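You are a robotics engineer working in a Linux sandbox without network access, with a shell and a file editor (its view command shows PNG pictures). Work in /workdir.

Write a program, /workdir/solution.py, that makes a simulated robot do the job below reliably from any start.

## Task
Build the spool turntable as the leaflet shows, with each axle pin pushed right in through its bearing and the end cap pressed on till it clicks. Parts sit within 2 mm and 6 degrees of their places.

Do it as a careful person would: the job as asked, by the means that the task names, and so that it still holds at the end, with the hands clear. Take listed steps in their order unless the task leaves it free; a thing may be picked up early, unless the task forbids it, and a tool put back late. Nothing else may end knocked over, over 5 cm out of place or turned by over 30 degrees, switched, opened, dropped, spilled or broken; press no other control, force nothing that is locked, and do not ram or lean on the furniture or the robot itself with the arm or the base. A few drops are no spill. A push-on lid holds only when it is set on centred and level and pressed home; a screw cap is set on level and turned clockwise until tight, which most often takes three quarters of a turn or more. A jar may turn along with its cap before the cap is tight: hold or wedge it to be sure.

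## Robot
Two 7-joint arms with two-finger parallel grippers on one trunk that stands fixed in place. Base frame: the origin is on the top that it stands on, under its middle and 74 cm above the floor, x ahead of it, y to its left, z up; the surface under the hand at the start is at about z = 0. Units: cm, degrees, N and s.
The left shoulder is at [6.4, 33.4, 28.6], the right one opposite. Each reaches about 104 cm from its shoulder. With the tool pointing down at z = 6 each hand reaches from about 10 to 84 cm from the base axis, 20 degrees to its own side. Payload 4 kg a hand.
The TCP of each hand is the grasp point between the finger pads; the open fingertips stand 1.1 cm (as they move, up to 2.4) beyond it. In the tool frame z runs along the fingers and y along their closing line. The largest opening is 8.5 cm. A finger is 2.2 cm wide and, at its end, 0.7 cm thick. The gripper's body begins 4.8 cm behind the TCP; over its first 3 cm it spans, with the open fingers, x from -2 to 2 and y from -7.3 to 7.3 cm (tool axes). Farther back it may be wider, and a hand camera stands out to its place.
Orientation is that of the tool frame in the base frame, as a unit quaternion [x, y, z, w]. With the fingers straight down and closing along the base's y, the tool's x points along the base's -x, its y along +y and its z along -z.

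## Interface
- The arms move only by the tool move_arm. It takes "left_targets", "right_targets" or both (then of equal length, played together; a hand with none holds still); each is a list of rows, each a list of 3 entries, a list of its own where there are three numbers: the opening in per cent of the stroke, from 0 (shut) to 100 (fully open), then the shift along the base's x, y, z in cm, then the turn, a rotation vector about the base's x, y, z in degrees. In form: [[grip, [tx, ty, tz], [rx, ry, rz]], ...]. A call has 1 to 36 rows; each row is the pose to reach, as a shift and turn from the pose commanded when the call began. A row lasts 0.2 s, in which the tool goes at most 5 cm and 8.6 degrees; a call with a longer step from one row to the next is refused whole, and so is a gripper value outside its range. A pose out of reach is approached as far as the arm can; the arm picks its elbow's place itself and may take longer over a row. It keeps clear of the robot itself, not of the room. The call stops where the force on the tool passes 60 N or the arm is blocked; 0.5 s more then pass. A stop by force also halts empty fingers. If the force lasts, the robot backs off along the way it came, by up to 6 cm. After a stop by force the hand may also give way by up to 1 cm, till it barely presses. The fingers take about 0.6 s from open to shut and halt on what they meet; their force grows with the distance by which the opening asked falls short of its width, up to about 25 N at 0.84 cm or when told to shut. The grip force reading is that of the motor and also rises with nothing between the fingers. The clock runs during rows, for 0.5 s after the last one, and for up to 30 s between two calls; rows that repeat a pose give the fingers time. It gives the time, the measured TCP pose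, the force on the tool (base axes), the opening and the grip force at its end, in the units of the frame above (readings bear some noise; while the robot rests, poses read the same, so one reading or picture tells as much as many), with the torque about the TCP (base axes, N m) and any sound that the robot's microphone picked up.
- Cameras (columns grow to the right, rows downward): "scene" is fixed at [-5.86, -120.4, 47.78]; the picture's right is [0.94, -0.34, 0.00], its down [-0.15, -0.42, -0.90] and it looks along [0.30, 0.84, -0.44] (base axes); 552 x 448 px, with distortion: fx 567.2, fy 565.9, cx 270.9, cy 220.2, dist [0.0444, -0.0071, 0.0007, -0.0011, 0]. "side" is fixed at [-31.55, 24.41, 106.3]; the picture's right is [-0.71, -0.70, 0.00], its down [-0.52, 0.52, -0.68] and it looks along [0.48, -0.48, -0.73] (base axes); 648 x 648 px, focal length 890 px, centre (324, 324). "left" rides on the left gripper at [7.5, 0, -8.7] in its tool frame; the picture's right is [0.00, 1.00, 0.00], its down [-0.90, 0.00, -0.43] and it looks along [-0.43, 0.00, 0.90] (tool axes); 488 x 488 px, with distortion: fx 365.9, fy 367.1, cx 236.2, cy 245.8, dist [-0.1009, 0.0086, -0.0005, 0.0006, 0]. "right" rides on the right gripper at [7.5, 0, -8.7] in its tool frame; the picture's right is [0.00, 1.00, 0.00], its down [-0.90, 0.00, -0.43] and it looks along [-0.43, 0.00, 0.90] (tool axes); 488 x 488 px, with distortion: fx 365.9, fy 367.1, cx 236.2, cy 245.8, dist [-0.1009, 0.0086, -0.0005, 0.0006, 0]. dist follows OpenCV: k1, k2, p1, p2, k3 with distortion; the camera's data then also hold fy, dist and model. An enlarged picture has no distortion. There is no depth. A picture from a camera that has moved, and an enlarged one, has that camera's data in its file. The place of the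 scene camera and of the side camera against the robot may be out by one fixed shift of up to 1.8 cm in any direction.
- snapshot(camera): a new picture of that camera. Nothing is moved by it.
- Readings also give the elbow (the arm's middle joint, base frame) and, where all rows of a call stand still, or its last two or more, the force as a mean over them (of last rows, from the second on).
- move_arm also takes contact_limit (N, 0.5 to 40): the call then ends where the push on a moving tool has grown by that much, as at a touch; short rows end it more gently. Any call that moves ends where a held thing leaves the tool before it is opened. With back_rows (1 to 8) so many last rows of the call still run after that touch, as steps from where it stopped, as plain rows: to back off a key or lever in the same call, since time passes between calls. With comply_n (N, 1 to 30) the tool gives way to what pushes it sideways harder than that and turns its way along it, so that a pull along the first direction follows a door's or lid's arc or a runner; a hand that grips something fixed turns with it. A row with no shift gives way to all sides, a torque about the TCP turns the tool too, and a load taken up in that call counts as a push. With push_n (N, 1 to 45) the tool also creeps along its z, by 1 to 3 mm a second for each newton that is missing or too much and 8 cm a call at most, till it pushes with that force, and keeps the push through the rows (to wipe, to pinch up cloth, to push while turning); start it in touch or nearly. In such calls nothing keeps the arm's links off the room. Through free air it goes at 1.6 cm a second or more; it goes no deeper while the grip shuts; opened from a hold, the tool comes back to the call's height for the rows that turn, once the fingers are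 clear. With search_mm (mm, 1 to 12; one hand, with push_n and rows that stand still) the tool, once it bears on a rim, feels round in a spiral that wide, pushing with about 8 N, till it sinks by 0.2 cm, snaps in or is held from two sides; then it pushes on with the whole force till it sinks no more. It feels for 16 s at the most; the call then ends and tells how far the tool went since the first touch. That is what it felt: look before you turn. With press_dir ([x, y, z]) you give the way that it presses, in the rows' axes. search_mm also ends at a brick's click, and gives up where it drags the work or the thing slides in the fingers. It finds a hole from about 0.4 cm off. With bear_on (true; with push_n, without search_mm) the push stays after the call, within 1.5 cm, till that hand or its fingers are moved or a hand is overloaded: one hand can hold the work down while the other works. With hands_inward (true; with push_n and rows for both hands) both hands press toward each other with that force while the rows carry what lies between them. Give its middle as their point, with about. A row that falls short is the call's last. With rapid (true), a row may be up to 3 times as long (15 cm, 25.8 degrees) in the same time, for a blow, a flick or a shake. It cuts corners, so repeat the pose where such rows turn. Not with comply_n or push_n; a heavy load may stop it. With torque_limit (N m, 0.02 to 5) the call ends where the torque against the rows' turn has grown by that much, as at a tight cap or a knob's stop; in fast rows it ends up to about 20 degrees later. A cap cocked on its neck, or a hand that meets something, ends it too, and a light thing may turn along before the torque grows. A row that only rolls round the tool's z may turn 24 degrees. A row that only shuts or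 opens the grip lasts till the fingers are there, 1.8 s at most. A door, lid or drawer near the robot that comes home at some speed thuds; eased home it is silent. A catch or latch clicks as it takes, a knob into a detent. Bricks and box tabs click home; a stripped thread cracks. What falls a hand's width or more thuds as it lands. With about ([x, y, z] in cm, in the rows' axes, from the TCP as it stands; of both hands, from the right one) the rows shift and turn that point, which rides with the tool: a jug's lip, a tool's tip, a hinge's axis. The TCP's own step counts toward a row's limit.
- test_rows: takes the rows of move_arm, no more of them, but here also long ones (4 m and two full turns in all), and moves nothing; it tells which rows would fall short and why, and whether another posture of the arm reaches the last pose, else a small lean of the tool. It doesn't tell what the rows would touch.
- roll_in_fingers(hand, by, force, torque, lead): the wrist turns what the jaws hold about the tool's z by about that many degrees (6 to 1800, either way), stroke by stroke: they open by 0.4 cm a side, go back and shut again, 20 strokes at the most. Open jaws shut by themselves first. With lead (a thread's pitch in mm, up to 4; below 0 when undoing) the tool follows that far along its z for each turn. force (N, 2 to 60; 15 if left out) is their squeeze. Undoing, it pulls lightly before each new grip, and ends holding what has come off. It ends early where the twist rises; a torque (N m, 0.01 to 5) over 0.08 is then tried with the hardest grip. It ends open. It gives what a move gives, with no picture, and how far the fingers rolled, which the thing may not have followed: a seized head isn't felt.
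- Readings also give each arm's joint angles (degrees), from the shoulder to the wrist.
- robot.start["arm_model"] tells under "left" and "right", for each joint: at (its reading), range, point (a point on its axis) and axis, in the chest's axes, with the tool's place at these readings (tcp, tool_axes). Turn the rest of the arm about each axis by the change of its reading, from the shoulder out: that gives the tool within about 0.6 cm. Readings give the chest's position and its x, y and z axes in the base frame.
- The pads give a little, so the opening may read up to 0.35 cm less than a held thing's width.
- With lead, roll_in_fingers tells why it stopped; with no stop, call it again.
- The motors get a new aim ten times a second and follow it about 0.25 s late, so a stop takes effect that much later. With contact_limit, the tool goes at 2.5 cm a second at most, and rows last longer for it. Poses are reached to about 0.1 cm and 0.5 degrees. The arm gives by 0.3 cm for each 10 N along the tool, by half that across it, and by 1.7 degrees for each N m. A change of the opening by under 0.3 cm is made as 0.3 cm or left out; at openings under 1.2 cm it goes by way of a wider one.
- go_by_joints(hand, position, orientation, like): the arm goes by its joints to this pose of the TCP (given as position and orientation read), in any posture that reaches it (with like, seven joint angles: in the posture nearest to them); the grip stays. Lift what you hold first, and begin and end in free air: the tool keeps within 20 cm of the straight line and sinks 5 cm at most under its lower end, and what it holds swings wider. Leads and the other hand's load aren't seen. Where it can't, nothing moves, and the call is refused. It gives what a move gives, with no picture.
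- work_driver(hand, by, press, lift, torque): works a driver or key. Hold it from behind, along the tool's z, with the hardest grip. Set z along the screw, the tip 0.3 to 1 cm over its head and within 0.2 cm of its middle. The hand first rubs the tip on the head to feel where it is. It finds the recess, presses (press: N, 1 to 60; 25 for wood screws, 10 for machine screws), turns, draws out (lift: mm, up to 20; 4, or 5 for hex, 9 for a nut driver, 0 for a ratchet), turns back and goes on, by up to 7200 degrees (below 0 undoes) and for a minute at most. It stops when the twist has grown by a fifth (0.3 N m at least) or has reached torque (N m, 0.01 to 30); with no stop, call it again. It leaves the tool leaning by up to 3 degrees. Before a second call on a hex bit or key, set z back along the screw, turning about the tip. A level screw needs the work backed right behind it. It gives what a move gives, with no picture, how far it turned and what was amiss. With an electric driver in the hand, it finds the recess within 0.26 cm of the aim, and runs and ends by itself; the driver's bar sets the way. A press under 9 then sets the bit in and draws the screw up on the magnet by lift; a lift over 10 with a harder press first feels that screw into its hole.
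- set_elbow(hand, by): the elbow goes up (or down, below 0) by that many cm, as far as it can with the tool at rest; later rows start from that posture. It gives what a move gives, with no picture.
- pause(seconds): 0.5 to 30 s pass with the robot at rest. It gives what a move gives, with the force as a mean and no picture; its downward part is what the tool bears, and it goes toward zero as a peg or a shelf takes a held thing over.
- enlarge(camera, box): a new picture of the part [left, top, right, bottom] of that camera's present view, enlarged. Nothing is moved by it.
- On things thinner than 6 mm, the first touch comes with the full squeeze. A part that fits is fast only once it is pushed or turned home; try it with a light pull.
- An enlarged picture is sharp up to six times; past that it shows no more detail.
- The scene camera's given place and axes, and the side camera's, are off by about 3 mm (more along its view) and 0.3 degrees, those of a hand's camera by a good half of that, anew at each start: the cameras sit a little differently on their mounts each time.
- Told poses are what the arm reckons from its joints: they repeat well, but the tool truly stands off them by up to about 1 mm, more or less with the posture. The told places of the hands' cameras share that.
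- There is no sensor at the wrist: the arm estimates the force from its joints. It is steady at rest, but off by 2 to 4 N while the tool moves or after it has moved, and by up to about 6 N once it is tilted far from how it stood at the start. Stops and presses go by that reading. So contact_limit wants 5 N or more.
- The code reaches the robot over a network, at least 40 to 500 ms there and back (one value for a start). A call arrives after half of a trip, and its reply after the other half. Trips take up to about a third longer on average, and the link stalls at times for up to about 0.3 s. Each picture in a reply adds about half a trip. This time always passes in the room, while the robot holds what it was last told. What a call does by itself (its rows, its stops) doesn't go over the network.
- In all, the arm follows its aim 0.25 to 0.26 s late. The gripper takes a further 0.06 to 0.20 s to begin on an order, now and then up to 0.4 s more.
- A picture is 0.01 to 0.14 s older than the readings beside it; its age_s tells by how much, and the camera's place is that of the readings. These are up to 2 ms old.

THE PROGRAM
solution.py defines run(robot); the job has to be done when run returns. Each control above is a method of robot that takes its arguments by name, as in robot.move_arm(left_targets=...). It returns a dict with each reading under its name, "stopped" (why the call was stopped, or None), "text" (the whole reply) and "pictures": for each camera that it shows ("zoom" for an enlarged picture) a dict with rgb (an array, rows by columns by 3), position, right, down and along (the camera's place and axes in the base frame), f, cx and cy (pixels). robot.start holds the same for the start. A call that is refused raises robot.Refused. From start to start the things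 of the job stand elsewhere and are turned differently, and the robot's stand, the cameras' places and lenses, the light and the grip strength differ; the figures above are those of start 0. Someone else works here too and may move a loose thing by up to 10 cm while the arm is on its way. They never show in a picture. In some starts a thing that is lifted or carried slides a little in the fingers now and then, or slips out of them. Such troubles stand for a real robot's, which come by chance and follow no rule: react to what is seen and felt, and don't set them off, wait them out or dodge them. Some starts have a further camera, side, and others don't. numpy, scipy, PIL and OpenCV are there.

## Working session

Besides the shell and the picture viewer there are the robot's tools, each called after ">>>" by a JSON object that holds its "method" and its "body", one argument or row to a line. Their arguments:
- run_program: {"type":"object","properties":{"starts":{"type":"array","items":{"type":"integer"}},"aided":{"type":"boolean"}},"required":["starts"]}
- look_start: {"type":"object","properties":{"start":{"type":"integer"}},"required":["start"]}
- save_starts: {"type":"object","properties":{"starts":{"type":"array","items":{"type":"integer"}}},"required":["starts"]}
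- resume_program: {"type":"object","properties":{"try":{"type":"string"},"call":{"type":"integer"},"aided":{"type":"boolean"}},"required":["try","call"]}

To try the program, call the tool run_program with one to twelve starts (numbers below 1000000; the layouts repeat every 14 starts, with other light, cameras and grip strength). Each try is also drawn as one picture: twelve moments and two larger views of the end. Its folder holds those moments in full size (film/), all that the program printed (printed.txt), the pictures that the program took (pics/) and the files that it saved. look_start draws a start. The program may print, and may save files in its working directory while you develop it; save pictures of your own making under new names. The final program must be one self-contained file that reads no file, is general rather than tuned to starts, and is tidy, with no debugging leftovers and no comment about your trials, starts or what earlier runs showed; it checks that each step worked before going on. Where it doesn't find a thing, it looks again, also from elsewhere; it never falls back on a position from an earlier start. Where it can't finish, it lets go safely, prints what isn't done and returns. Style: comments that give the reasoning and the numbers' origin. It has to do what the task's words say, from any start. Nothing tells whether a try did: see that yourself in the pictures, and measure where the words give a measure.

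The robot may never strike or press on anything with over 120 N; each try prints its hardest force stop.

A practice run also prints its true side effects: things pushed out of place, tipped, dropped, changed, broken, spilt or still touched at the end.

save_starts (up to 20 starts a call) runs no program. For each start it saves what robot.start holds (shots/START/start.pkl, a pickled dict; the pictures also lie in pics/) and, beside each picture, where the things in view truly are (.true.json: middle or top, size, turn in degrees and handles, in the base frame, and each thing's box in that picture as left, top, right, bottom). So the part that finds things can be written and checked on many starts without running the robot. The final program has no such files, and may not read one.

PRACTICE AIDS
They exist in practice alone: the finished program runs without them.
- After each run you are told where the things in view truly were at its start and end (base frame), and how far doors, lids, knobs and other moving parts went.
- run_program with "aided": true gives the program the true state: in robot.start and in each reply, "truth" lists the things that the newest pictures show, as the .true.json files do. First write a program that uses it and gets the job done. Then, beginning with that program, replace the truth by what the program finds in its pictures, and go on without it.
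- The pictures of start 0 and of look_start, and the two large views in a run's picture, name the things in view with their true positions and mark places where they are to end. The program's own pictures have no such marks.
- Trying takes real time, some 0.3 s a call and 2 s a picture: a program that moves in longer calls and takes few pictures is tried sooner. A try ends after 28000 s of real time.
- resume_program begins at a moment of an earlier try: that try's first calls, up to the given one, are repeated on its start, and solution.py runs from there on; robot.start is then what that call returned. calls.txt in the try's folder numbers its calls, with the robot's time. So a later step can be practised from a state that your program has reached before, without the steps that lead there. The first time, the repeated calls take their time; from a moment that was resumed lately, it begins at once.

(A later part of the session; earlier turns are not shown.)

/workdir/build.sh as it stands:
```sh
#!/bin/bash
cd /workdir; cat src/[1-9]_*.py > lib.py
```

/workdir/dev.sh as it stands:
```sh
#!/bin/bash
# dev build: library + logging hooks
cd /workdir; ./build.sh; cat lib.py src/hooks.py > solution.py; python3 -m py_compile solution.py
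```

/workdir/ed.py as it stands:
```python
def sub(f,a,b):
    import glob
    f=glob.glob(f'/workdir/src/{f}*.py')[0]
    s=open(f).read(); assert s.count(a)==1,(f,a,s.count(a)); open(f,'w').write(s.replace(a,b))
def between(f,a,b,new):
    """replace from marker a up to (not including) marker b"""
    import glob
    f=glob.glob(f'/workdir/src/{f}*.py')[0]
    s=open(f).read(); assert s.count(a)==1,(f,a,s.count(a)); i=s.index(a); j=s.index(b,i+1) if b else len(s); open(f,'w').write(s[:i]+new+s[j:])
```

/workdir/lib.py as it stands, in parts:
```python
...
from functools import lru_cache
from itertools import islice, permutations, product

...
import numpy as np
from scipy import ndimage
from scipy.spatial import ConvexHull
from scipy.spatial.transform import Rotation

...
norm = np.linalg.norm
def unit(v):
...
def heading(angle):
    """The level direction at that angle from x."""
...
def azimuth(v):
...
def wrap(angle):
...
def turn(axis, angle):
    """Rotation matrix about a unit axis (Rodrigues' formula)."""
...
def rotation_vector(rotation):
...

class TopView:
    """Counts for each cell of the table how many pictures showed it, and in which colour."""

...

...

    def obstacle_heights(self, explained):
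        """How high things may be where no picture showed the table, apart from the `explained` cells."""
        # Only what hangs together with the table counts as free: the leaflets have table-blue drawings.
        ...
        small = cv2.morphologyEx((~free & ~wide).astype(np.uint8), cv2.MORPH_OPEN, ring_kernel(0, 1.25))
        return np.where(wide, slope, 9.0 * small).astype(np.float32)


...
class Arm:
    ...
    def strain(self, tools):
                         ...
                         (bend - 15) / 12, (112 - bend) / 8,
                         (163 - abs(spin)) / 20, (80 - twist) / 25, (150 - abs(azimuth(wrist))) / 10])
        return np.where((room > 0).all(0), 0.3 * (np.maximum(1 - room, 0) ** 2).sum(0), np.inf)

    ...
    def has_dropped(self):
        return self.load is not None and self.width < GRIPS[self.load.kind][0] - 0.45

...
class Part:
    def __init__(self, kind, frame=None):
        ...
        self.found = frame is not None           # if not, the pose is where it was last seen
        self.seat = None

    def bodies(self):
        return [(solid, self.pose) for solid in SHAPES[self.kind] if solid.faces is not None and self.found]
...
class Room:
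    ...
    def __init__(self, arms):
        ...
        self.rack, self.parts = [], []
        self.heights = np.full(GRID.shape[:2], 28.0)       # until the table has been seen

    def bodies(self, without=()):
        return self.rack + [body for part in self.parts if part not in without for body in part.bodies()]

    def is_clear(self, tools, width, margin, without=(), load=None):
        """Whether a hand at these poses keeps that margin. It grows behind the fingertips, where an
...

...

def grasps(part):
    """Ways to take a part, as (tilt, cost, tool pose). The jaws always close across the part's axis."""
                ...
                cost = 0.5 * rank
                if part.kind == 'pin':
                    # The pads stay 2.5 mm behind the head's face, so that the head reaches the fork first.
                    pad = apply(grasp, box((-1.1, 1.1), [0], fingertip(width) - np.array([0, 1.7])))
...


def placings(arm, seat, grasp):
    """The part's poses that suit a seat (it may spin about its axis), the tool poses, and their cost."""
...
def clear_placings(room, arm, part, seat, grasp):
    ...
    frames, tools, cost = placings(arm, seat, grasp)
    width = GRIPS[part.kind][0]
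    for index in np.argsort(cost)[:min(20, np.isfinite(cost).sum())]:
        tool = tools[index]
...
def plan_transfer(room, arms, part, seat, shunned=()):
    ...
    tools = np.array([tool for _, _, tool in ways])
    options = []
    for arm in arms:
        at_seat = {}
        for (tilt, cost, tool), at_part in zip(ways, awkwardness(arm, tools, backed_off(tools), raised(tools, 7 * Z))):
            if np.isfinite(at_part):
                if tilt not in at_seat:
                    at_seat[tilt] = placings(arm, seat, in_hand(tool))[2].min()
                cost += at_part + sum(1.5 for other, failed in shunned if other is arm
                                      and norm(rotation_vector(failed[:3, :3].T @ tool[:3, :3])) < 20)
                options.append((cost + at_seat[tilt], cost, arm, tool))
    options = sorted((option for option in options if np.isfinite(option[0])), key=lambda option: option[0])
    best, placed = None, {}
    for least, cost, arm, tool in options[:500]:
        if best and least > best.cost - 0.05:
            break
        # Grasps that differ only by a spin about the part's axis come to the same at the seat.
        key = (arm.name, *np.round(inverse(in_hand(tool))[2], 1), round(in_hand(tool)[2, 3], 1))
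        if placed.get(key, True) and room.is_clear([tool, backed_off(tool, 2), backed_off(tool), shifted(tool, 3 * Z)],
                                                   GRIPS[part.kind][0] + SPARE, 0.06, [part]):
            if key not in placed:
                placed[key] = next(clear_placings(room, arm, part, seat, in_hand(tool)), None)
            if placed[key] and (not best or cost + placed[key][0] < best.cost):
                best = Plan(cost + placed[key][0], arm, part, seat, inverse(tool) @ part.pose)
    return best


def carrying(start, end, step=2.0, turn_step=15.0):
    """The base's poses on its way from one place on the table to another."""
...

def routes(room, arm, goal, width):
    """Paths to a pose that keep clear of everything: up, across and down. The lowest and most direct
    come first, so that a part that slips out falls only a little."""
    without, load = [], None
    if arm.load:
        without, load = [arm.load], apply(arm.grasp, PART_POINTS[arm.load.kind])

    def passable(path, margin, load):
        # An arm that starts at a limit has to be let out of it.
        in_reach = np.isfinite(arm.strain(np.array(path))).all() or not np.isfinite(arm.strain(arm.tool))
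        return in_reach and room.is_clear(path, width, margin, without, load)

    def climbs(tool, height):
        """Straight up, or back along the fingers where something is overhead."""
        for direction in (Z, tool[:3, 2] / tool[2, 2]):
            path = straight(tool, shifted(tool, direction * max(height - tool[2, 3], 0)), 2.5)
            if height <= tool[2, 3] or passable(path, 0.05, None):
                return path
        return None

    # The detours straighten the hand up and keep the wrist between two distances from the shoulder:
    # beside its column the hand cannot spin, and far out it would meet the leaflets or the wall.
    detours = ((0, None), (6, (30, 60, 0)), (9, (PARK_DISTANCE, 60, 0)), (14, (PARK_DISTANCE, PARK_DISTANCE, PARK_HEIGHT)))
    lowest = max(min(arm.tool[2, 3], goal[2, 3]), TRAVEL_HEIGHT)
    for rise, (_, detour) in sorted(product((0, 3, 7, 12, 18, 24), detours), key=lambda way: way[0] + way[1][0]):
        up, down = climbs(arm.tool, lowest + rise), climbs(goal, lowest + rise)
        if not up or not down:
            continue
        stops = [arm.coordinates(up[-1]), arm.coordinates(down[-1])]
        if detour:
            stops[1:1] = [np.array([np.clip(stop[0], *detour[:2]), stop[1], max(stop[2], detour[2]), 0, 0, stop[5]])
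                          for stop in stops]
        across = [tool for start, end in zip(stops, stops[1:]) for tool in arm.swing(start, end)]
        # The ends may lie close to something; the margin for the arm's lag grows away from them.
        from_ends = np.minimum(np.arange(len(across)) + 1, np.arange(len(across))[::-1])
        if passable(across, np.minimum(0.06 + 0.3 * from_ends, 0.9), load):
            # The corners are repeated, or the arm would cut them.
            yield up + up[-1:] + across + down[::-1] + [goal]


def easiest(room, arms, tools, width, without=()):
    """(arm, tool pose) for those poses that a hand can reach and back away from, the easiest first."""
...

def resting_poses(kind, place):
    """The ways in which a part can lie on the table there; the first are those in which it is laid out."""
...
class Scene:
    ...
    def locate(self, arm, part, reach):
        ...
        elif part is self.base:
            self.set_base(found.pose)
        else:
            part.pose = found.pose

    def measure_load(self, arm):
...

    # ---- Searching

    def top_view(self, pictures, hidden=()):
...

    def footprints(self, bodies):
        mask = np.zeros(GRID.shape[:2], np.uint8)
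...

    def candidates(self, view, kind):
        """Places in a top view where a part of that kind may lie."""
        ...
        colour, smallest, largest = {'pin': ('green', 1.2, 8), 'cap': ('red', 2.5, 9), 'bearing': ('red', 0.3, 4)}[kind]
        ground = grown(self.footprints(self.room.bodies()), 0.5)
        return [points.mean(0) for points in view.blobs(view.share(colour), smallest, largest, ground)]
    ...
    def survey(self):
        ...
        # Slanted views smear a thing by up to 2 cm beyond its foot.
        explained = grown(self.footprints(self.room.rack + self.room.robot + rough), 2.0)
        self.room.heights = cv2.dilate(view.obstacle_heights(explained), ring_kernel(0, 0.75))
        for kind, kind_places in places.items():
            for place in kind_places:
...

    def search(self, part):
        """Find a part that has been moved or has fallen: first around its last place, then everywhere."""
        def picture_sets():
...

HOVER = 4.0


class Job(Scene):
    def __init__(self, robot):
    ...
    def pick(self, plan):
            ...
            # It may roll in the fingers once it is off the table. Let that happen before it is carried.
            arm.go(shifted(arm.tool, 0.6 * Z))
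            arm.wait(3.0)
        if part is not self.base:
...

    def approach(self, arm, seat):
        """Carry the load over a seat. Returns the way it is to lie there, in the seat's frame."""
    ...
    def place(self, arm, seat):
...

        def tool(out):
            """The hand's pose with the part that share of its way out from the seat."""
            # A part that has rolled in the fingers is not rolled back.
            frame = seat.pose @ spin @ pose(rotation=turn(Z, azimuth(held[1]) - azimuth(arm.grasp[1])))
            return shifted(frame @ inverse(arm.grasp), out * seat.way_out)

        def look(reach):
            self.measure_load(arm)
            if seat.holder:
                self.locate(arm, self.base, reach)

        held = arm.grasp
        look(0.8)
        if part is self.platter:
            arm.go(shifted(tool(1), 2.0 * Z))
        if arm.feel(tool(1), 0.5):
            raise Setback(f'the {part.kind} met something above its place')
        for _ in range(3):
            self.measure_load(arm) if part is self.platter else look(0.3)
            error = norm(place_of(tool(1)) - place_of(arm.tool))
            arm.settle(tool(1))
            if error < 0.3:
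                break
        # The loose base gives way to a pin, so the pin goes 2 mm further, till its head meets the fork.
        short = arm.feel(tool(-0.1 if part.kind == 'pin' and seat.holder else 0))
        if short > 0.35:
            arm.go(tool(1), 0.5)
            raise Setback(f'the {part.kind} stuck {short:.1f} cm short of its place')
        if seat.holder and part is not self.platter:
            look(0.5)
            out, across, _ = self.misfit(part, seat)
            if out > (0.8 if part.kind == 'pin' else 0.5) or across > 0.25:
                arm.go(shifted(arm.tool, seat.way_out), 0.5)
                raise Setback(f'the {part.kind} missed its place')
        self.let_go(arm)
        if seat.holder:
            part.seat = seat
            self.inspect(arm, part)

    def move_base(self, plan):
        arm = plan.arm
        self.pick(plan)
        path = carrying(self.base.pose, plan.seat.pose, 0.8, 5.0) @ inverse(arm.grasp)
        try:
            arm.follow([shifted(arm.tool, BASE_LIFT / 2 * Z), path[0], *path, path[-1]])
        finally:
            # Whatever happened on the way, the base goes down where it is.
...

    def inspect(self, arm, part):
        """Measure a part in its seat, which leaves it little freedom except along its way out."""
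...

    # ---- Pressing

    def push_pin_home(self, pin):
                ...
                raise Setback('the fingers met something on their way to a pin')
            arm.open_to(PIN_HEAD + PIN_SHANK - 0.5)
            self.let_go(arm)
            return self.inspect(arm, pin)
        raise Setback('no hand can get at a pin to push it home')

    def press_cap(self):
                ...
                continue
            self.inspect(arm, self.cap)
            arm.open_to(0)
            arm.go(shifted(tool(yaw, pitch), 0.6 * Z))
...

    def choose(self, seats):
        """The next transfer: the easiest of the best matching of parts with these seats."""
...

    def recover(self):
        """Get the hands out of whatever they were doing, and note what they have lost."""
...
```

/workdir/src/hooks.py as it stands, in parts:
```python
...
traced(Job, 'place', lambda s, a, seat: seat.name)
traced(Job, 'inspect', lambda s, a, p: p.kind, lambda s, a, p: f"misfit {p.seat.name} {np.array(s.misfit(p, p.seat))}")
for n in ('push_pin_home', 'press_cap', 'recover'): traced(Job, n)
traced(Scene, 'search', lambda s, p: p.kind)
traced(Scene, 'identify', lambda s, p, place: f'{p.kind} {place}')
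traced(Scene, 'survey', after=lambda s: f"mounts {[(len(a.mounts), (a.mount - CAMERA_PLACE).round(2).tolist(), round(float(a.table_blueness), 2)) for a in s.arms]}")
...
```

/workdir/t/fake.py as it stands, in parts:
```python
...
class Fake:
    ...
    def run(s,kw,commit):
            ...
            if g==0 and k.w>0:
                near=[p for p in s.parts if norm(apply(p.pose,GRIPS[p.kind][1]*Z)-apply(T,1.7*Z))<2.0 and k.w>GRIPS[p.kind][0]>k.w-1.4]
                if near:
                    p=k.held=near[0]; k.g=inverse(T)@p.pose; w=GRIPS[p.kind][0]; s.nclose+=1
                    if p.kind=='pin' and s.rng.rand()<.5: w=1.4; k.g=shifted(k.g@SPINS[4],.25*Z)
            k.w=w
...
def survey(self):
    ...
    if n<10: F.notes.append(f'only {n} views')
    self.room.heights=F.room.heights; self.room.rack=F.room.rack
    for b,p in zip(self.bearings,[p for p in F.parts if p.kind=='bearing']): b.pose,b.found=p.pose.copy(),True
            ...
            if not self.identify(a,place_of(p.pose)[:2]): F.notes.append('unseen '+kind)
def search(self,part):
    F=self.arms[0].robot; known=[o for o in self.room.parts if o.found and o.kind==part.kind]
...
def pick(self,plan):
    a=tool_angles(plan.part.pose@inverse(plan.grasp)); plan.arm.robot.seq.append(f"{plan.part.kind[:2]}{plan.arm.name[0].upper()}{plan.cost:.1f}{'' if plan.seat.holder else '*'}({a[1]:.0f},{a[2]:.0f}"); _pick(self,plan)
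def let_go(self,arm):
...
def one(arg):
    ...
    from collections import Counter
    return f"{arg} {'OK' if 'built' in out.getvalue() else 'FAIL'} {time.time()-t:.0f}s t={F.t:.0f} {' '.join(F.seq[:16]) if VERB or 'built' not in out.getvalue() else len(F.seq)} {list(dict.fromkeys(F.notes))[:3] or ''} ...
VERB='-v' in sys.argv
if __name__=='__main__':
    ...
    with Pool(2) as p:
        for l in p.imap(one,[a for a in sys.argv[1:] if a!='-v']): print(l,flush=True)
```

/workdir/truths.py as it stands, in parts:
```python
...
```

```bash
cd /workdir; cat > /tmp/e.py <<'E'
from ed import *
sub(1,"from scipy import ndimage\n","from scipy import ndimage\nfrom scipy.sparse.csgraph import dijkstra\n")
sub(1,"from itertools import islice, permutations, product","from itertools import chain, islice, permutations, product")
between(6,"def routes(room","def easiest(",'''def routes(room, arm, goal, width):
    """Paths to a pose that keep clear of everything, the shortest first. They go up, across and down,
    and if need be by way of stops at which the hand hangs straight down and has room to spin."""
    without, load = [], None
    if arm.load:
        without, load = [arm.load], apply(arm.grasp, PART_POINTS[arm.load.kind])

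    def passable(path, margin, load):
        # An arm that starts past a limit has to be let out of it.
        in_reach = np.isfinite(arm.strain(np.array(path)))[0 if np.isfinite(arm.strain(arm.tool)) else 3:].all()
        return in_reach and room.is_clear(path, width, margin, without, load)

    def climb(tool):
        """Straight up, or back along the fingers where something is overhead."""
        for direction in (Z, tool[:3, 2] / tool[2, 2]):
            path = straight(tool, shifted(tool, direction * max(TRAVEL_HEIGHT - tool[2, 3], 0)), 2.5)
            if passable(path, 0.05, None):
                return path
        return [tool]

    @lru_cache(maxsize=None)
    def leg(a, b):
        path = arm.swing(stops[a], stops[b])
        # The ends may lie close to something; the margin for the arm's lag grows away from them.
        count = np.arange(len(path))
        from_ends = np.minimum(count + 1 if a == 0 else 3, count[::-1] if b == 1 else 3)
        return path if passable(path, np.minimum(0.06 + 0.28 * from_ends, 0.9), load) else None

    up, down = climb(arm.tool), climb(goal)
    ends = np.array([arm.coordinates(up[-1]), arm.coordinates(down[-1])])
    stops = [*ends] + [end + [0, 0, rise, 0, 0, 0] for end in ends for rise in (5, 12)]
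    stops += [np.array([distance, bearing + aside, height, 0, 0, spin]) for distance, bearing, aside, height, spin in product(
        (30, PARK_DISTANCE, 50, 60), ends[:, 1], (-25, -10, 0, 10, 25), (TRAVEL_HEIGHT, 20, PARK_HEIGHT), ends[:, 5])]
    places = np.array([[*place_of(arm.tool_at(stop)), stop[5] / 20] for stop in stops])
    # Each stop counts as 8 cm of way. A load is kept low, so that it falls only a little if it slips out.
    lengths = norm(places[:, None] - places, axis=2) + 8 + (places[:, 2] if arm.load else 0)
    for _ in range(600):
        before = dijkstra(lengths, indices=0, return_predecessors=True)[1]
        order = [1]
        while order[0] > 0:
            order.insert(0, before[order[0]])
        if order[0] < 0:
            return
        blocked = [stop for stop in order[1:-1] if not leg(stop, stop)]
        lengths[:, blocked] = 0
        if not blocked:
            legs = list(zip(order, order[1:]))
            bad = next((pair for pair in legs if not leg(*pair)), None)
            if not bad:
                # The corners are repeated, or the arm would cut them.
                yield up + up[-1:] + [tool for pair in legs for tool in leg(*pair) + leg(*pair)[-1:]] + down[-2::-1] + [goal]
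            lengths[bad or max(legs, key=lambda pair: lengths[pair])] = 0


''')
sub(6,"        self.seat = None\n","        self.seat = None\n        self.checked = False                     # whether it has been seen in its seat since it was last disturbed\n")
sub(6,"""        self.heights = np.full(GRID.shape[:2], 28.0)       # until the table has been seen
""","""        self.heights = np.full(GRID.shape[:2], 28.0)       # until the table has been seen
        self.table = np.zeros(GRID.shape[:2], bool)
""")
sub(6,"""    def is_clear(self, tools""",'''    def vacant(self, radius, without=()):
        """The cells of the table that have nothing within that distance."""
        taken = ~self.table | (self.heights > 0) | footprints(self.robot[:1] + self.robot[3:] + self.bodies(without))
        return ndimage.distance_transform_edt(~taken) * CELL > radius

    def is_clear(self, tools''')
between(7,"    def footprints(self","    def candidates","")
sub(4,"class TopView:",'''def footprints(bodies):
    """The cells over which these (solid, pose) pairs lie."""
    mask = np.zeros(GRID.shape[:2], np.uint8)
    for solid, frame in bodies:
        cells = np.column_stack(cell_of(apply(frame, solid.corners))[::-1]).astype(np.int32)
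        cv2.fillConvexPoly(mask, cv2.convexHull(cells), 1)
    return mask > 0


class TopView:''')
sub(7,"grown(self.footprints(self.room.bodies()), 0.5)","grown(footprints(self.room.bodies()), 0.5)")
sub(7,"grown(self.footprints(self.room.rack","grown(footprints(self.room.rack")
sub(7,"        self.room.heights = cv2.dilate(view.obstacle_heights(explained), ring_kernel(0, 0.75))\n",
"        self.room.table, heights = view.obstacles(explained)\n        self.room.heights = cv2.dilate(heights, ring_kernel(0, 0.75))\n")
sub(4,'''    def obstacle_heights(self, explained):
        """How high things may be where no picture showed the table, apart from the `explained` cells."""''','''    def obstacles(self, explained):
        """Where the table is, and how high things may be where no picture showed it. The `explained`
        cells hold known things."""''')
sub(4,"        return np.where(wide, slope, 9.0 * small).astype(np.float32)","        return ~wide, np.where(wide, slope, 9.0 * small).astype(np.float32)")
sub(6,"def resting_poses(",'''def spare_places(room, arms, part, near):
    """Places on the table, 6 cm apart, with room for the fingers around a part. The first are those
    near that point where both hands work with ease, which is about 48 cm from their shoulders."""
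    radius = norm(PART_POINTS[part.kind][:, :2], axis=1).max()
    places = GRID[::4, ::4][room.vacant(max(radius + 1.5, 5.0), [part])[::4, ::4]]
    costs = norm(places - near[:2], axis=1) / 20
    costs += sum(np.minimum(((norm(places - arm.shoulder[:2], axis=1) - 48) / 17) ** 2, 2) for arm in arms)
    while np.isfinite(costs).any():
        place = places[costs.argmin()]
        costs[norm(places - place, axis=1) < 6] = np.inf
        yield place


def resting_poses(''')

between(8,"HOVER = 4.0","class Job",'''EASY = 2.0           # a transfer that costs more is worth an extra step that makes it easier
EXTRA_STEP = 1.0


''')
between(8,"    def approach(self","        def tool(out):",'''    def hover(self, arm, part, seat, grasp):
        """Bring the hand over a seat. Returns the way the part is to lie there, in the seat's frame."""
        for _, frame in islice(clear_placings(self.room, arm, part, seat, grasp), 5):
            entry = shifted(frame @ inverse(grasp), seat.way_out)
            if self.travel(arm, shifted(entry, max(TRAVEL_HEIGHT - entry[2, 3], 1.5) * Z)):
                return inverse(seat.pose) @ frame
        return None

    def place(self, arm, seat):
        """Put the load in a seat. Returns False if, as it is held, it cannot be brought there."""
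        part = arm.load
        spin = self.hover(arm, part, seat, arm.grasp)
        if spin is None:
            return False

''')
between(8,"        def look(reach):","    def move_base",'''        def look(reach):
            self.measure_load(arm)
            if seat.holder and part is not self.platter:           # the platter hides the base
                self.locate(arm, self.base, reach)

        held = arm.grasp
        look(0.8)
        arm.go(shifted(tool(1), min(3.0, arm.tool[2, 3] - tool(1)[2, 3]) * Z))
        if arm.feel(tool(1), 0.5):
            raise Setback(f'the {part.kind} met something above its place')
        for _ in range(3):
            look(0.3)
            error = norm(place_of(tool(1)) - place_of(arm.tool))
            arm.settle(tool(1))
            if error < 0.3:
                break
        # The loose base gives way to a pin, so the pin goes 2 mm further, till its head meets the fork.
        short = arm.feel(tool(-0.1 if part.kind == 'pin' and seat.holder else 0))
        if short > 0.35:
            arm.go(tool(1), 0.5)
            raise Setback(f'the {part.kind} stuck {short:.1f} cm short of its place')
        if seat.holder and part is not self.platter:
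            look(0.5)
            out, across, _ = self.misfit(part, seat)
            if out > (0.8 if part.kind == 'pin' else 0.5) or across > 0.25:
                arm.go(shifted(arm.tool, seat.way_out), 0.5)
                raise Setback(f'the {part.kind} missed its place')
        if seat.holder:
            part.seat, part.checked = seat, False
        else:
            part.pose = seat.pose
        self.let_go(arm)
        return True

    def put_down(self, arm):
        """Lay the load on the table, in whatever way the hand can."""
        for place in islice(spare_places(self.room, self.arms, arm.load, place_of(arm.tool)), 12):
            seats = [Seat(arm.load.kind, 'a spare place', frame, Z) for frame in resting_poses(arm.load.kind, place)]
            if self.place(arm, self.handiest(arm, seats)):
                return
        raise Setback(f'there is nowhere to put the {arm.load.kind} down')

    def handiest(self, arm, seats):
        return min(seats, key=lambda seat: next(clear_placings(self.room, arm, arm.load, seat, arm.grasp), [np.inf])[0])

''')
sub(8,"""            self.let_go(arm)
        self.locate(arm, self.base, 0.8)
""","""            self.let_go(arm)
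            for part in self.room.parts:
                part.checked = False
        self.locate(arm, self.base, 0.8)
""")
between(8,"    def inspect(self","    # ---- Pressing","")
sub(8,"""            arm.open_to(PIN_HEAD + PIN_SHANK - 0.5)
            self.let_go(arm)
            return self.inspect(arm, pin)
""","""            pin.checked = False
            arm.open_to(PIN_HEAD + PIN_SHANK - 0.5)
            return self.let_go(arm)
""")
sub(8,"""            self.inspect(arm, self.cap)
            arm.open_to(0)""","""            self.inspect(self.cap)
            arm.open_to(0)""")
sub(8,"""            self.inspect(arm, self.cap)
            if self.clicked""","""            self.inspect(self.cap)
            if self.clicked""")
between(8,"    def choose(self","    def recover",'''    def loose(self, kind):
        return [part for part in self.room.parts if part.kind == kind and not part.seat]

    def direct_plan(self, seats):
        """The easiest transfer in the best matching of parts with these seats."""
        parts = self.loose(seats[0].kind)
        plans = {(part, seat): plan_transfer(self.room, self.arms, part, seat, self.shunned)
                 for part in parts for seat in seats}
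        matching = min(([plans[pair] for pair in zip(order, seats)] for order in permutations(parts, len(seats))),
                       key=lambda chosen: sum(plan.cost if plan else 20 for plan in chosen))
        return min(filter(None, matching), key=lambda plan: plan.cost, default=None)

    def base_plan(self, seats):
        """A move of the base after which these seats are easier to get at, or None."""
        start, kind = self.base.pose, seats[0].kind
        model = Part(kind, seats[0].pose)
        holds = [inverse(tool) @ model.pose for _, _, tool in grasps(model) if lean_of(tool) < 1][:2]

        def hardships(frame):
            """For each seat, its cost for a part taken straight from above, with the base at that pose."""
            self.set_base(frame)
            costs = [min([5.0] + [next(clear_placings(self.room, arm, model, seat, hold), [5.0])[0]
                                  for arm in self.arms for hold in holds]) for seat in seats]
            self.set_base(start)
            return costs

        now = hardships(start)
        if min(now) < EASY:
            return None
        vacant = self.room.vacant(FORK_OUTSIDE + PIN_HEAD, [part for part in self.room.parts if part.seat] + [self.base])
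        shifts = [0 * Z] + [distance * heading(angle) for distance in (4, 8) for angle in range(0, 360, 45)
                            if vacant[cell_of(place_of(start) + distance * heading(angle))]]
        moves = [(norm(shift) / 4 + abs(angle) / 120, pose(place_of(start) + shift, turn(Z, angle) @ start[:3, :3]))
                 for shift in shifts for angle in (0, 25, -25, 45, -45, 70, -70, 95, -95, 120, -120, 150, -150)]
        best, least = None, sum(now) - EXTRA_STEP
        for effort, frame in sorted(moves, key=lambda move: move[0]):
            cost = effort + sum(hardships(frame)) if effort < least else np.inf
            plan = cost < least and plan_base_move(self.room, self.arms, self.base, frame)
            if plan and cost + plan.cost / 2 < least:
                best, least = plan, cost + plan.cost / 2
        return best

    def staging_plan(self, seats, least):
        """A transfer to a spare place from which a part goes to a seat for less than that in all, or None."""
        best = None
        for part in self.loose(seats[0].kind):
            start = part.pose
            for place in islice(spare_places(self.room, self.arms, part, place_of(self.base.pose)), 5):
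                frames = resting_poses(part.kind, place)
                for frame in frames[:12:3] if part.kind == 'pin' else frames:
                    first = plan_transfer(self.room, self.arms, part, Seat(part.kind, 'a spare place', frame, Z), self.shunned)
                    if first and first.cost + EXTRA_STEP < least:
                        part.pose = frame
                        cost = first.cost + EXTRA_STEP + min(getattr(
                            plan_transfer(self.room, self.arms, part, seat), 'cost', np.inf) for seat in seats)
                        part.pose = start
                        if cost < least:
                            best, least = first, cost
                if least < EXTRA_STEP + EASY:
                    return best
        return best

    def choose(self, seats):
        direct = self.direct_plan(seats)
        if direct and direct.cost < EASY:
            return direct
        post_is_free = self.empty(self.steps[2])
        plan = (post_is_free and self.base_plan(seats)) or self.staging_plan(seats, direct.cost if direct else np.inf) or direct
        if not plan:
            raise Failure(f'no hand can fit {seats[0].name}')
        return plan

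    def advance(self):
        """Do the next thing that the leaflet asks. Returns False when nothing is left."""
        for part in self.room.parts:
            if not part.found:
                self.search(part, self.empty(next(filter(self.empty, self.steps), [])))
        seats = next(filter(None, map(self.empty, self.steps)), None)
        for arm in self.arms:
            if arm.load:
                if not (seats and seats[0].kind == arm.load.kind and self.place(arm, self.handiest(arm, seats))):
                    self.put_down(arm)
                return True
        for part in self.room.parts:
            if part.seat and not part.checked:
                self.inspect(part)
            if part.seat and part.kind == 'pin' and self.misfit(part, part.seat)[0] > 0.1:
                self.push_pin_home(part)
                return True
        if seats:
            plan = self.choose(seats)
            if plan.part is self.base:
                self.move_base(plan)
                return True
            if plan.part is self.platter and plan.seat.holder:
                # The base cannot be seen past the platter, so it is measured first, from the same posture.
                plan.arm.grip = 100.0
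                if self.hover(plan.arm, plan.part, plan.seat, plan.grasp) is not None:
                    self.locate(plan.arm, self.base, 0.8)
            self.pick(plan)
            if not self.place(plan.arm, plan.seat):
                self.put_down(plan.arm)
        elif not self.clicked:
            self.press_cap()
        else:
            return False
        return True

''')
sub(8,"""            arm.go(shifted(arm.tool, 0.6 * Z))
            arm.wait(3.0)""","""            arm.go(shifted(arm.tool, 0.6 * Z))
            arm.wait(3.0)""")
sub(7,"    # ---- Searching\n",'''    def sits_in(self, part, seat):
        """Look for a part in a seat, which leaves it little freedom except along its way out."""
        way = unit(seat.way_out)
        side = unit(np.cross(way, [1, 2, 3]))
        at_hand = [arm for arm in self.arms if level_distance(place_of(arm.tool), place_of(seat.pose)) < 4 and arm.tool[2, 3] < 15]
        for arm in chain(at_hand, self.visits(place_of(seat.pose), 17, 3)):
            self.locate(arm, self.base, 0.5)
            guess = pose(place_of(seat.pose), (part.pose if part.seat else seat.pose)[:3, :3])
            found = self.sight(arm, part, [guess, shifted(guess, 0.5 * way)], [0.4, 0.06, 0.06, 3, 3, 3], 0.4,
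                               np.array([way, side, np.cross(way, side)]).T)
            if found.support >= SUPPORT[part.kind] - 0.1:
                part.pose, part.seat, part.found, part.checked = found.pose, seat, True, True
                return True
        return False

    def inspect(self, part):
        if not self.sits_in(part, part.seat):
            part.seat, part.found = None, False
            raise Setback(f'the {part.kind} is not in its place')

    # ---- Searching
''')
sub(7,"""                    self.set_base(found.pose)
                else:
                    part.pose = found.pose
                part.found = True""","""                    # The three forks look alike; take it that the base has turned as little as may be.
                    self.set_base(max(found.pose @ SPINS[::16], key=lambda frame: frame[:3, 0] @ part.pose[:3, 0]))
                else:
                    part.pose = found.pose
                part.found = True""")
sub(7,'''    def search(self, part):
        """Find a part that has been moved or has fallen: first around its last place, then everywhere."""''','''    def search(self, part, seats):
        """Find a part that has been moved or has fallen: first around its last place, then everywhere."""''')
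E
python3 /tmp/e.py
python3 - <<'E'
import re
s=open('/workdir/t/fake.py').read()
s=s.replace("def search(self,part):","def search(self,part,seats):").replace("self.room.heights=F.room.heights;","self.room.heights=F.room.heights; self.room.table=(GRID[...,1]>-68)&(GRID[...,0]>-5)&(GRID[...,0]<42);")
s=s.replace("{'' if plan.seat.holder else '*'}","{'' if plan.seat.holder else '*'+(str([round(norm(place_of(plan.seat.pose)-place_of(plan.part.pose))),round(wrap(azimuth(plan.seat.pose[:3,0])-azimuth(plan.part.pose[:3,0])))]) if plan.part.kind=='base' else '')}")
s=s.replace("F.seq[:16]","[x for x in F.seq if not x.startswith('be') or VV][:14]").replace("VERB='-v' in sys.argv","VV='-vv' in sys.argv; VERB=VV or '-v' in sys.argv").replace("if a!='-v'","if a[0]!='-'")
open('/workdir/t/fake.py','w').write(s)
E
export OMP_NUM_THREADS=1 OPENBLAS_NUM_THREADS=1;  ./py t/fake.py -v 0 1 2 3 4 5 6 7 8 9 10 11 12 13
```

```text
0 OK 10s t=493 piL0.8*(0,0>-0,-0) piR0.3(-0,0>0,0) baR0.1*[4, -95](8,0>8,0) piL0.8*(0,0>-0,-0) piR0.1(-0,0>0,0) piL0.0*(0,0>-0,0) piR0.3(-0,0>0,-8!) plR0.1(7,0>7,-0) caR0.1(8,0>8,0)  
1 OK 5s t=325 piL0.0(0,0>-0,0) piL0.4(-7,0>-8,-0) piL1.6(-15,0>-15,0) plR0.2(8,0>8,-0) caR0.2(7,0>8,-0)  
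2 OK 6s t=353 piL0.0(0,0>0,0) piL0.0(0,0>0,0) piL0.4(-7,0>-8,0) plR0.5(7,0>8,-0) caL0.5(15,0>15,-0)  
3 OK 13s t=422 baL0.1*[8, 70](-7,0>-8,0) piL0.1(0,0>0,0) piL0.0*(0,0>0,-0) piR0.7(-0,0>-0,0) baR0.1*[0, -70](8,0>8,-0) piL0.1(0,0>0,-0) plR0.1(8,0>8,0) caR3.1(38,0>37,0)  
4 OK 7s t=346 piL0.0(0,0>0,-0) piL0.1(0,0>-0,0) baL0.0*[0, -45](-0,0>0,-0) piL0.4(-7,0>-7,-0) plR1.1(23,0>22,0) caR2.1(30,0>30,0)  
5 OK 7s t=418 piR2.8(-7,0>-7,7!) piL2.4*(15,0>15,-0) piR0.2(-0,0>0,0) baR0.1*[0, -95](7,0>8,0) piR2.6*(15,0>15,0) piR0.2(-0,0>0,-30) plR0.1(8,0>8,0) caR0.1(0,0>-0,-0)  
6 FAIL 24s t=245 piL0.1(0,0>0,0) piL1.2(7,0>7,-0) baL0.0*[0, 45](0,0>-0,0)  ['2xthe right hand cannot get out of the way.', '1xGiving up: no hand can fit axle pin 1.']
7 OK 5s t=348 piL0.0(0,0>-0,0) piL0.4(-7,0>-8,0) piL1.6(-15,0>-15,0) plR0.4(7,0>8,0) caL0.1(7,0>7,-0)  
8 OK 5s t=336 piL0.0(0,0>0,0) piL0.0(0,0>0,0) piL0.8(0,0>-0,-0) plR0.4(8,0>8,0) caL0.6(-15,0>-15,-0)  
9 FAIL 8s t=273 piL0.4(8,0>8,0) baR0.1*[4, 120](7,0>8,-0) piL0.9(0,0>-0,-0)  ['1xGiving up: no hand can fit axle pin 1.']
10 OK 14s t=455 baR0.3*[8, -70](15,0>15,0) piL0.1(0,0>-0,-0) piL0.0*(0,0>0,-0) piR0.3(-0,0>0,0) baR0.1*[0, -70](8,-0>8,-0) piL0.1(0,0>-0,0) plR0.2(8,0>8,0) caR0.4(8,0>7,-0)  
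11 OK 7s t=385 piL0.2(0,0>-0,0) piL0.4(-7,0>-7,-0) baL0.0*[0, -70](0,0>0,-0) piL0.0(0,0>0,-0) plR0.8(15,-0>15,0) caL0.0(0,0>0,-0)  
12 OK 10s t=402 piL0.0(0,0>-0,0) piL1.6(-15,0>-15,0) baL0.0*[0, -70](-0,0>0,-0) piL0.0(0,0>-0,0) plR1.2(23,0>22,0) caL1.1(23,0>22,0)  
13 FAIL 9s t=269 piL0.1(0,0>0,0) baR0.6*[0, 95](23,0>22,-0) piL0.8(0,0>0,0)  ['1xGiving up: no hand can fit axle pin 3.']
```

```bash
cd /workdir; cat > t/t16.py <<'E'
from fake import *
_c=Job.choose
def choose(self,seats):
    try: return _c(self,seats)
    except Failure:
        P=lambda *a:print(*a,file=sys.stderr)
        P('base',place_of(self.base.pose).round(1),'seats',[(place_of(s.pose).round(1),round(azimuth(s.way_out))) for s in seats])
        for p in self.loose(seats[0].kind):
            ways=list(grasps(p)); tools=np.array([t for _,_,t in ways])
            for arm in self.arms:
                c=awkwardness(arm,tools,backed_off(tools),raised(tools,7*Z))
                ok=[(tool_angles(t).round().tolist(),round(x+w[1],1)) for t,x,w in zip(tools,c,ways) if np.isfinite(x) and self.room.is_clear([t,backed_off(t,2),backed_off(t),shifted(t,3*Z)],2.8,.06,[p])]
                P(' part',place_of(p.pose).round(1),round(azimuth(p.pose[:3,2])),arm.name,np.isfinite(c).sum(),sorted(ok,key=lambda o:o[1])[:4])
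            pl=list(islice(spare_places(self.room,self.arms,p,place_of(self.base.pose)),5)); P(' spare',pl)
        m=Part('pin',seats[0].pose); holds=[inverse(t)@m.pose for _,_,t in grasps(m) if lean_of(t)<1]
        P(len(holds),[[ (round(float(placings(a,seats[0],h)[2].min()),1),round(float(next(clear_placings(self.room,a,m,seats[0],h),[9])[0]),1)) for h in holds[:2]] for a in self.arms])
        raise
Job.choose=choose
_r=Scene.route; N=[0]
def route(self,arm,goal):
    ok=_r(self,arm,goal)
    if not ok and N[0]<3:
        N[0]+=1; w=max(arm.width, arm.grip * OPEN / 100); k=arm.robot.k[arm.name]
        print('NOROUTE',arm.name,'load',arm.load and arm.load.kind,'from',arm.coordinates(arm.tool).round(),'to',arm.coordinates(goal).round(),place_of(goal).round(1),'paths',len(list(islice(routes(self.room,arm,goal,w),4))),'q',k.q.round(),'strain',arm.strain(goal),'clear',self.room.is_clear([goal],w,.05,[arm.load]),file=sys.stderr)
    return ok
Scene.route=route
for a in sys.argv[1:]: N[0]=0; print(one(a)[:20],file=sys.stderr)
E
./py t/t16.py 6 9 13
```

```text
NOROUTE right load None from [ 29. 132.  17.  -1.  15.   3.] to [ 39. -80.  33.   0.  -0.  -0.] [ 12.8 -71.4  33. ] paths 0 q [ 87.  20. -56. 125.  16.  60. -18.] strain 0.0 clear True
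NOROUTE right load None from [ 29. 132.  17.  -1.  15.   3.] to [ 39. -80.  33.   0.  -0.  -0.] [ 12.8 -71.4  33. ] paths 0 q [ 87.  20. -56. 125.  16.  60. -18.] strain 0.0 clear True
base [ 22.7 -26.1   0. ] seats [(array([ 20.2, -31.5,   1.6]), -115)]
 part [5.9 6.  0.7] 22 left 12 []
 part [5.9 6.  0.7] 22 right 28 []
 spare [array([33.,  2.]), array([36.,  8.]), array([17., -4.]), array([30.,  9.]), array([ 17., -15.])]
4 [[(0.0, 0.0), (0.0, 0.0)], [(2.7, 2.7), (2.7, 2.7)]]
6 FAIL 33s t=245 piL
base [ 31.2 -37.    0. ] seats [(array([ 33.7, -42.4,   1.6]), -65)]
 part [ 15.6 -32.3   0.7] -24 left 24 []
 part [ 15.6 -32.3   0.7] -24 right 0 []
 spare [array([36., -7.]), array([36., -1.]), array([30., -3.]), array([31.,  3.]), array([24., -5.])]
4 [[(inf, 9.0), (inf, 9.0)], [(0.3, 0.3), (0.3, 0.3)]]
9 FAIL 7s t=273 piL0
base [ 22.3 -39.5   0. ] seats [(array([ 24.6, -45. ,   1.6]), -67)]
 part [ 10.8 -26.3   0.7] -12 left 28 []
 part [ 10.8 -26.3   0.7] -12 right 0 []
 spare [array([36., -7.]), array([36., -1.]), array([30., -3.]), array([31.,  3.]), array([24., -5.])]
4 [[(inf, 9.0), (inf, 9.0)], [(2.3, 2.3), (2.3, 2.3)]]
13 FAIL 9s t=269 piL
```

```bash
cd /workdir; cat > /tmp/e.py <<'E'
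from ed import *
sub(5,"(80 - twist) / 25, (150 - abs(azimuth(wrist))) / 10])","(80 - twist) / 25, (150 - abs(azimuth(wrist))) / 10,\n                         (110 + np.sign(self.shoulder[1]) * azimuth(wrist)) / 30])          # not behind the trunk")
sub(5,"        return self.load is not None and self.width < GRIPS[self.load.kind][0] - 0.45","        return self.load is not None and self.width < held_width(self.load.kind, self.grasp) - 0.45")
between(6,"def grasps(part):","def placings(",'''def is_lengthwise(grasp):
    return abs(grasp[1, 2]) > 0.7


def held_width(kind, grasp):
    return PIN_HEAD + PIN_SHANK if is_lengthwise(grasp) else GRIPS[kind][0]


def grasps(part):
    """Ways to take a part, as (family, cost, tool pose). Those of a family differ by a spin about the
    part's axis. The jaws close across that axis, but a pin in a tight spot can also be taken by its ends."""
    _, along, rooms = GRIPS[part.kind]
    axis = part.pose[:3, 2]
    across = unit(np.cross(Z, axis)) if abs(axis[2]) < 0.999 else unit(np.cross(axis, X))
    upright = pose(apply(part.pose, along * Z), np.array([np.cross(across, axis), across, axis]).T)
    families = [upright @ SPINS[::2 if abs(axis[2]) > 0.9 else 1] @ tilted for tilted in TILTS]
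    if part.kind == 'pin':
        families += [upright @ pose((PIN_SHANK - PIN_HEAD) / 2 * Z, turn(X, side)) @ tilted[None]
                     for side in (-90, 90) for tilted in TILTS]
    for family, tools in enumerate(families):
        # A sideways lean brings one finger low, which only the bearing's height leaves room for.
        tools = tools[(lean_of(tools) < MOST_LEAN) & (abs(tools[:, 2, 1]) < (0.4 if part.kind == 'bearing' else 0.1))]
        for tool, (rank, room) in product(tools, enumerate(rooms)):
            if part.kind == 'bearing' and min(abs(axis @ tool[:3, :3] @ unit(depth * Z - CAMERA_PLACE))
                                              for depth in (1.5, 1.5 + BACK_OFF)) < 0.25:
                break                     # the camera would see the seal edge on
            # As far as it can be from the pad's lower side edge and from its tip.
            down_x, down_z = unit(-tool[2, [0, 2]])
            tip = fingertip(held_width(part.kind, inverse(tool) @ part.pose))
            inset = min(1.1, room / max(2 * abs(down_x), 1e-6))
            grasp = tool @ pose([-np.sign(down_x) * (1.1 - inset), 0, (room - inset * abs(down_x)) / down_z - tip])
            cost = 0.5 * rank
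            if family >= len(TILTS):
                cost += 0.5
            elif part.kind == 'pin':
                # The pads stay 2.5 mm behind the head's face, so that the head reaches the fork first.
                pad = apply(grasp, box((-1.1, 1.1), [0], (tip, tip - 1.7)))
                grasp = shifted(grasp, -axis * (0.25 + ((pad - place_of(part.pose)) @ axis).max()))
                cost += (down_x / 0.25) ** 2 + (0.8 if tool[:3, 0] @ axis > 0 else 0)
                if abs(down_x) > 0.4:
                    break
            yield (family, rank), cost, grasp


''')
sub(6,"""    width = GRIPS[part.kind][0]
    for index in""","""    width = held_width(part.kind, grasp)
    if seat.holder and is_lengthwise(grasp):
        return
    for index in""")
between(6,"    options = []\n    for arm in arms:\n        at_seat","def carrying",'''    options = []
    for arm in arms:
        at_seat = {}
        for (family, cost, tool), at_part in zip(ways, awkwardness(arm, tools, backed_off(tools), raised(tools, 7 * Z))):
            if np.isfinite(at_part):
                if family not in at_seat:
                    at_seat[family] = placings(arm, seat, in_hand(tool))[2].min()
                cost += at_part + sum(1.5 for other, failed in shunned if other is arm
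                                      and norm(rotation_vector(failed[:3, :3].T @ tool[:3, :3])) < 20)
                options.append((cost + at_seat[family], cost, arm, family, tool))
    options = sorted((option for option in options if np.isfinite(option[0])), key=lambda option: option[0])
    best, placed = None, {}
    for least, cost, arm, family, tool in options[:500]:
        if best and least > best.cost - 0.05:
            break
        grasp = in_hand(tool)
        if placed.get((arm, family), True) and room.is_clear([tool, backed_off(tool, 2), backed_off(tool), shifted(tool, 3 * Z)],
                                                             held_width(part.kind, grasp) + SPARE, 0.06, [part]):
            if (arm, family) not in placed:
                placed[arm, family] = next(clear_placings(room, arm, part, seat, grasp), None)
            if placed[arm, family] and (not best or cost + placed[arm, family][0] < best.cost):
                best = Plan(cost + placed[arm, family][0], arm, part, seat, grasp)
    return best


''')
sub(7,"        if part.kind == 'pin':\n            # A pin lies","        if part.kind == 'pin' and not is_lengthwise(arm.grasp):\n            # A pin lies")
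sub(8,"        width = GRIPS[part.kind][0]\n","        width = held_width(part.kind, plan.grasp)\n")
sub(8,"""            frame = seat.pose @ spin @ pose(rotation=turn(Z, azimuth(held[1]) - azimuth(arm.grasp[1])))
""","""            rolled = 0 if is_lengthwise(held) else azimuth(held[1]) - azimuth(arm.grasp[1])
            frame = seat.pose @ spin @ pose(rotation=turn(Z, rolled))
""")
s=open('/workdir/t/fake.py').read()
s=s.replace("k.w>GRIPS[p.kind][0]>k.w-1.4]","k.w>held_width(p.kind,inverse(T)@p.pose)>k.w-1.4]").replace("w=GRIPS[p.kind][0]; s.nclose","w=held_width(p.kind,k.g); s.nclose").replace("if p.kind=='pin' and s.rng.rand()<.5","if p.kind=='pin' and w<2 and s.rng.rand()<.5")
s=s.replace("{plan.part.kind[:2]}","{plan.part.kind[:2].upper() if is_lengthwise(plan.grasp) else plan.part.kind[:2]}")
open('/workdir/t/fake.py','w').write(s)
E
python3 /tmp/e.py
export OMP_NUM_THREADS=1 OPENBLAS_NUM_THREADS=1;  ./py t/fake.py -v 0 3 5 6 9 10 13
```

```text
0 OK 14s t=490 PIL0.5*(-0,-0>-0,-0) piR0.3(-0,0>0,-0) baR0.1*[4, -95](8,0>8,0) PIL0.5*(0,0>-0,0) piR0.1(-0,0>0,-0) piL0.0*(0,0>-0,0) piR0.3(-0,0>-0,-0) plR0.1(7,0>7,-0) caR0.1(8,0>8,0)  
3 OK 16s t=422 baL0.1*[8, 70](-7,0>-8,0) piL0.1(0,0>0,0) piL0.0*(0,0>0,-0) piR0.7(-0,0>-0,0) baR0.1*[0, -70](8,0>8,-0) piL0.1(0,0>0,-0) plR0.1(8,0>8,0) caR3.1(38,0>37,0)  
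5 OK 14s t=481 PIL1.6*(22,0>23,-0) piR0.2(-0,0>0,0) baR0.1*[4, 150](8,0>7,0) piR0.7*(-7,0>-8,0) piR0.1(-0,0>0,-0) PIL0.6*(0,-0>0,-0) piR0.5(7,0>7,-0) plR0.1(8,0>7,0) caR0.0(0,0>-0,-0)  
6 FAIL 8s t=226 piL0.1(0,0>0,0) piL1.2(7,0>7,-0) baL0.0*[0, 45](0,0>-0,0)  ['1xGiving up: no hand can fit axle pin 1.']
9 OK 12s t=430 piL0.4(8,0>8,0) baR0.1*[4, 120](7,0>8,-0) piL0.9(0,0>-0,-0) PIL1.6*(23,0>22,-0) piR0.3(-0,0>0,0) plR0.1(8,0>8,0) caL0.6(-15,0>-15,-0)  
10 OK 17s t=455 baR0.3*[8, -70](15,0>15,0) piL0.1(0,0>-0,-0) piL0.0*(0,0>0,-0) piR0.3(-0,0>0,0) baR0.1*[0, -70](8,-0>8,-0) piL0.1(0,0>-0,0) plR0.2(8,0>8,0) caR0.4(8,0>7,-0)  
13 OK 15s t=440 piL0.1(0,0>0,0) baR0.6*[0, 95](23,0>22,-0) piL0.8(0,0>0,0) PIR3.1*(37,0>-0,-0) piR0.6(8,0>8,0) plR0.5(15,0>15,0) caR2.0(30,0>30,-0)  
```

```bash
cd /workdir; cat > /tmp/e.py <<'E'
from ed import *
sub(6,"""            elif part.kind == 'pin':
                # The pads stay""","""            elif part.kind == 'pin' and abs(tool[:3, 2] @ axis) > 0.4:
                grasp, cost = shifted(grasp, -axis * PIN_HEAD / 2), cost + 3
            elif part.kind == 'pin':
                # The pads stay""")
sub(6,"""                if abs(down_x) > 0.4:
                    break
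""","")
E
python3 /tmp/e.py
export OMP_NUM_THREADS=1 OPENBLAS_NUM_THREADS=1;  ./py t/fake.py -v 6 6:1;  ./py t/t16.py 6
```

```text
6 OK 12s t=420 piL0.1(0,0>0,0) piL1.2(7,0>7,-0) baL0.0*[0, 45](0,0>-0,0) piR5.0*(30,0>30,0) piL0.0(-0,0>0,0) plR0.5(15,0>15,-0) caL0.1(0,0>-0,0)  
6:1 OK 11s t=428 piL0.1(0,0>0,0) piL1.2(7,0>7,-0) baL0.0*[0, -45](0,0>0,-0) piR5.0*(30,0>30,-0) piL0.0(-0,0>0,-0) plR0.8(15,0>15,-0) caL0.1(0,0>-0,-0) ['moved base to [ 18. -22.   0.]'] ['1xthe base is not where it was.']6 OK 11s t=420 11  
```

```bash
cd /workdir; cat > /tmp/e.py <<'E'
from ed import *
sub('hooks',"""traced(Job, 'inspect', lambda s, a, p: p.kind, lambda s, a, p: f"misfit {p.seat.name} {np.array(s.misfit(p, p.seat))}")""","""traced(Job, 'inspect', lambda s, p: p.kind, lambda s, p: f"misfit {p.seat.name} {np.array(s.misfit(p, p.seat))}")""")
sub('hooks',"('push_pin_home', 'press_cap', 'recover')","('push_pin_home', 'press_cap', 'recover', 'put_down', 'move_base')")
sub('hooks',"lambda s, p: p.kind)\ntraced(Scene, 'identify'","lambda s, p, seats: p.kind)\ntraced(Scene, 'identify'")
E
python3 /tmp/e.py; ./dev.sh
```

```text
(no output)
```

>>> {"method": "run_program", "body": {
  "starts": [4],
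  "aided": true
}}

```text
start 4: the program ran to its end; ended at 24 s after 29 calls; force stops 0; side effects: none; picture: runs/018_start4/film.png
truly, at the start (base frame, cm): turntable base middle [19.6, -27.1, 3.0], turned -78.0 degrees; ball bearing middle [28.9, -4.8, 1.5], turned 0.0 degrees; axle pin middle [8.4, -17.3, 0.7], turned -148.0 degrees; ball bearing middle [28.9, -8.8, 1.5], turned 0.0 degrees; axle pin middle [14.0, -8.9, 0.7], turned 156.0 degrees; ball bearing middle [28.9, -12.8, 1.5], turned 0.0 degrees; axle pin middle [23.9, 1.6, 0.7], turned -164.0 degrees; ball bearing middle [29.0, -1.4, 1.6], turned -90.0 degrees; platter middle [21.3, -48.4, 1.1], turned 4.0 degrees; end cap middle [9.4, -42.3, 0.8], turned 134.0 degrees; leaflet middle [48.6, -21.5, 13.3], turned -89.0 degrees; clogged hot end middle [20.9, 19.9, 1.5], turned -90.0 degrees; clamp nut middle [25.3, 35.6, 7.0], turned -90.0 degrees; leaflet middle [48.9, 37.0, 13.3], turned -90.0 degrees
truly, at the end (base frame, cm): turntable base middle [19.6, -27.1, 3.0], turned -78.0 degrees; ball bearing middle [28.9, -4.8, 1.5], turned 0.0 degrees; axle pin middle [8.4, -17.3, 0.7], turned -148.0 degrees; ball bearing middle [28.9, -8.8, 1.5], turned 0.0 degrees; axle pin middle [14.0, -8.9, 0.7], turned 156.0 degrees; ball bearing middle [28.9, -12.8, 1.5], turned 0.0 degrees; axle pin middle [23.9, 1.6, 0.7], turned -164.0 degrees; ball bearing middle [29.0, -1.4, 1.6], turned -90.0 degrees; platter middle [21.3, -48.4, 1.1], turned 4.0 degrees; end cap middle [9.4, -42.3, 0.8], turned 134.0 degrees; clogged hot end middle [20.9, 19.9, 1.5], turned -90.0 degrees; clamp nut middle [25.3, 35.6, 7.0], turned -90.0 degrees; leaflet middle [48.9, 37.0, 13.3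], turned -90.0 degrees; leaflet middle [48.6, -21.5, 13.3], turned -89.0 degrees; fan shroud middle [22.8, 37.0, 5.0], turned -90.0 degrees; new hot end middle [20.9, 37.0, 4.4], turned -90.0 degrees
Giving up: the left hand cannot get out of the way.
calls 29 t 23.7 pics 2 cpu 1
```

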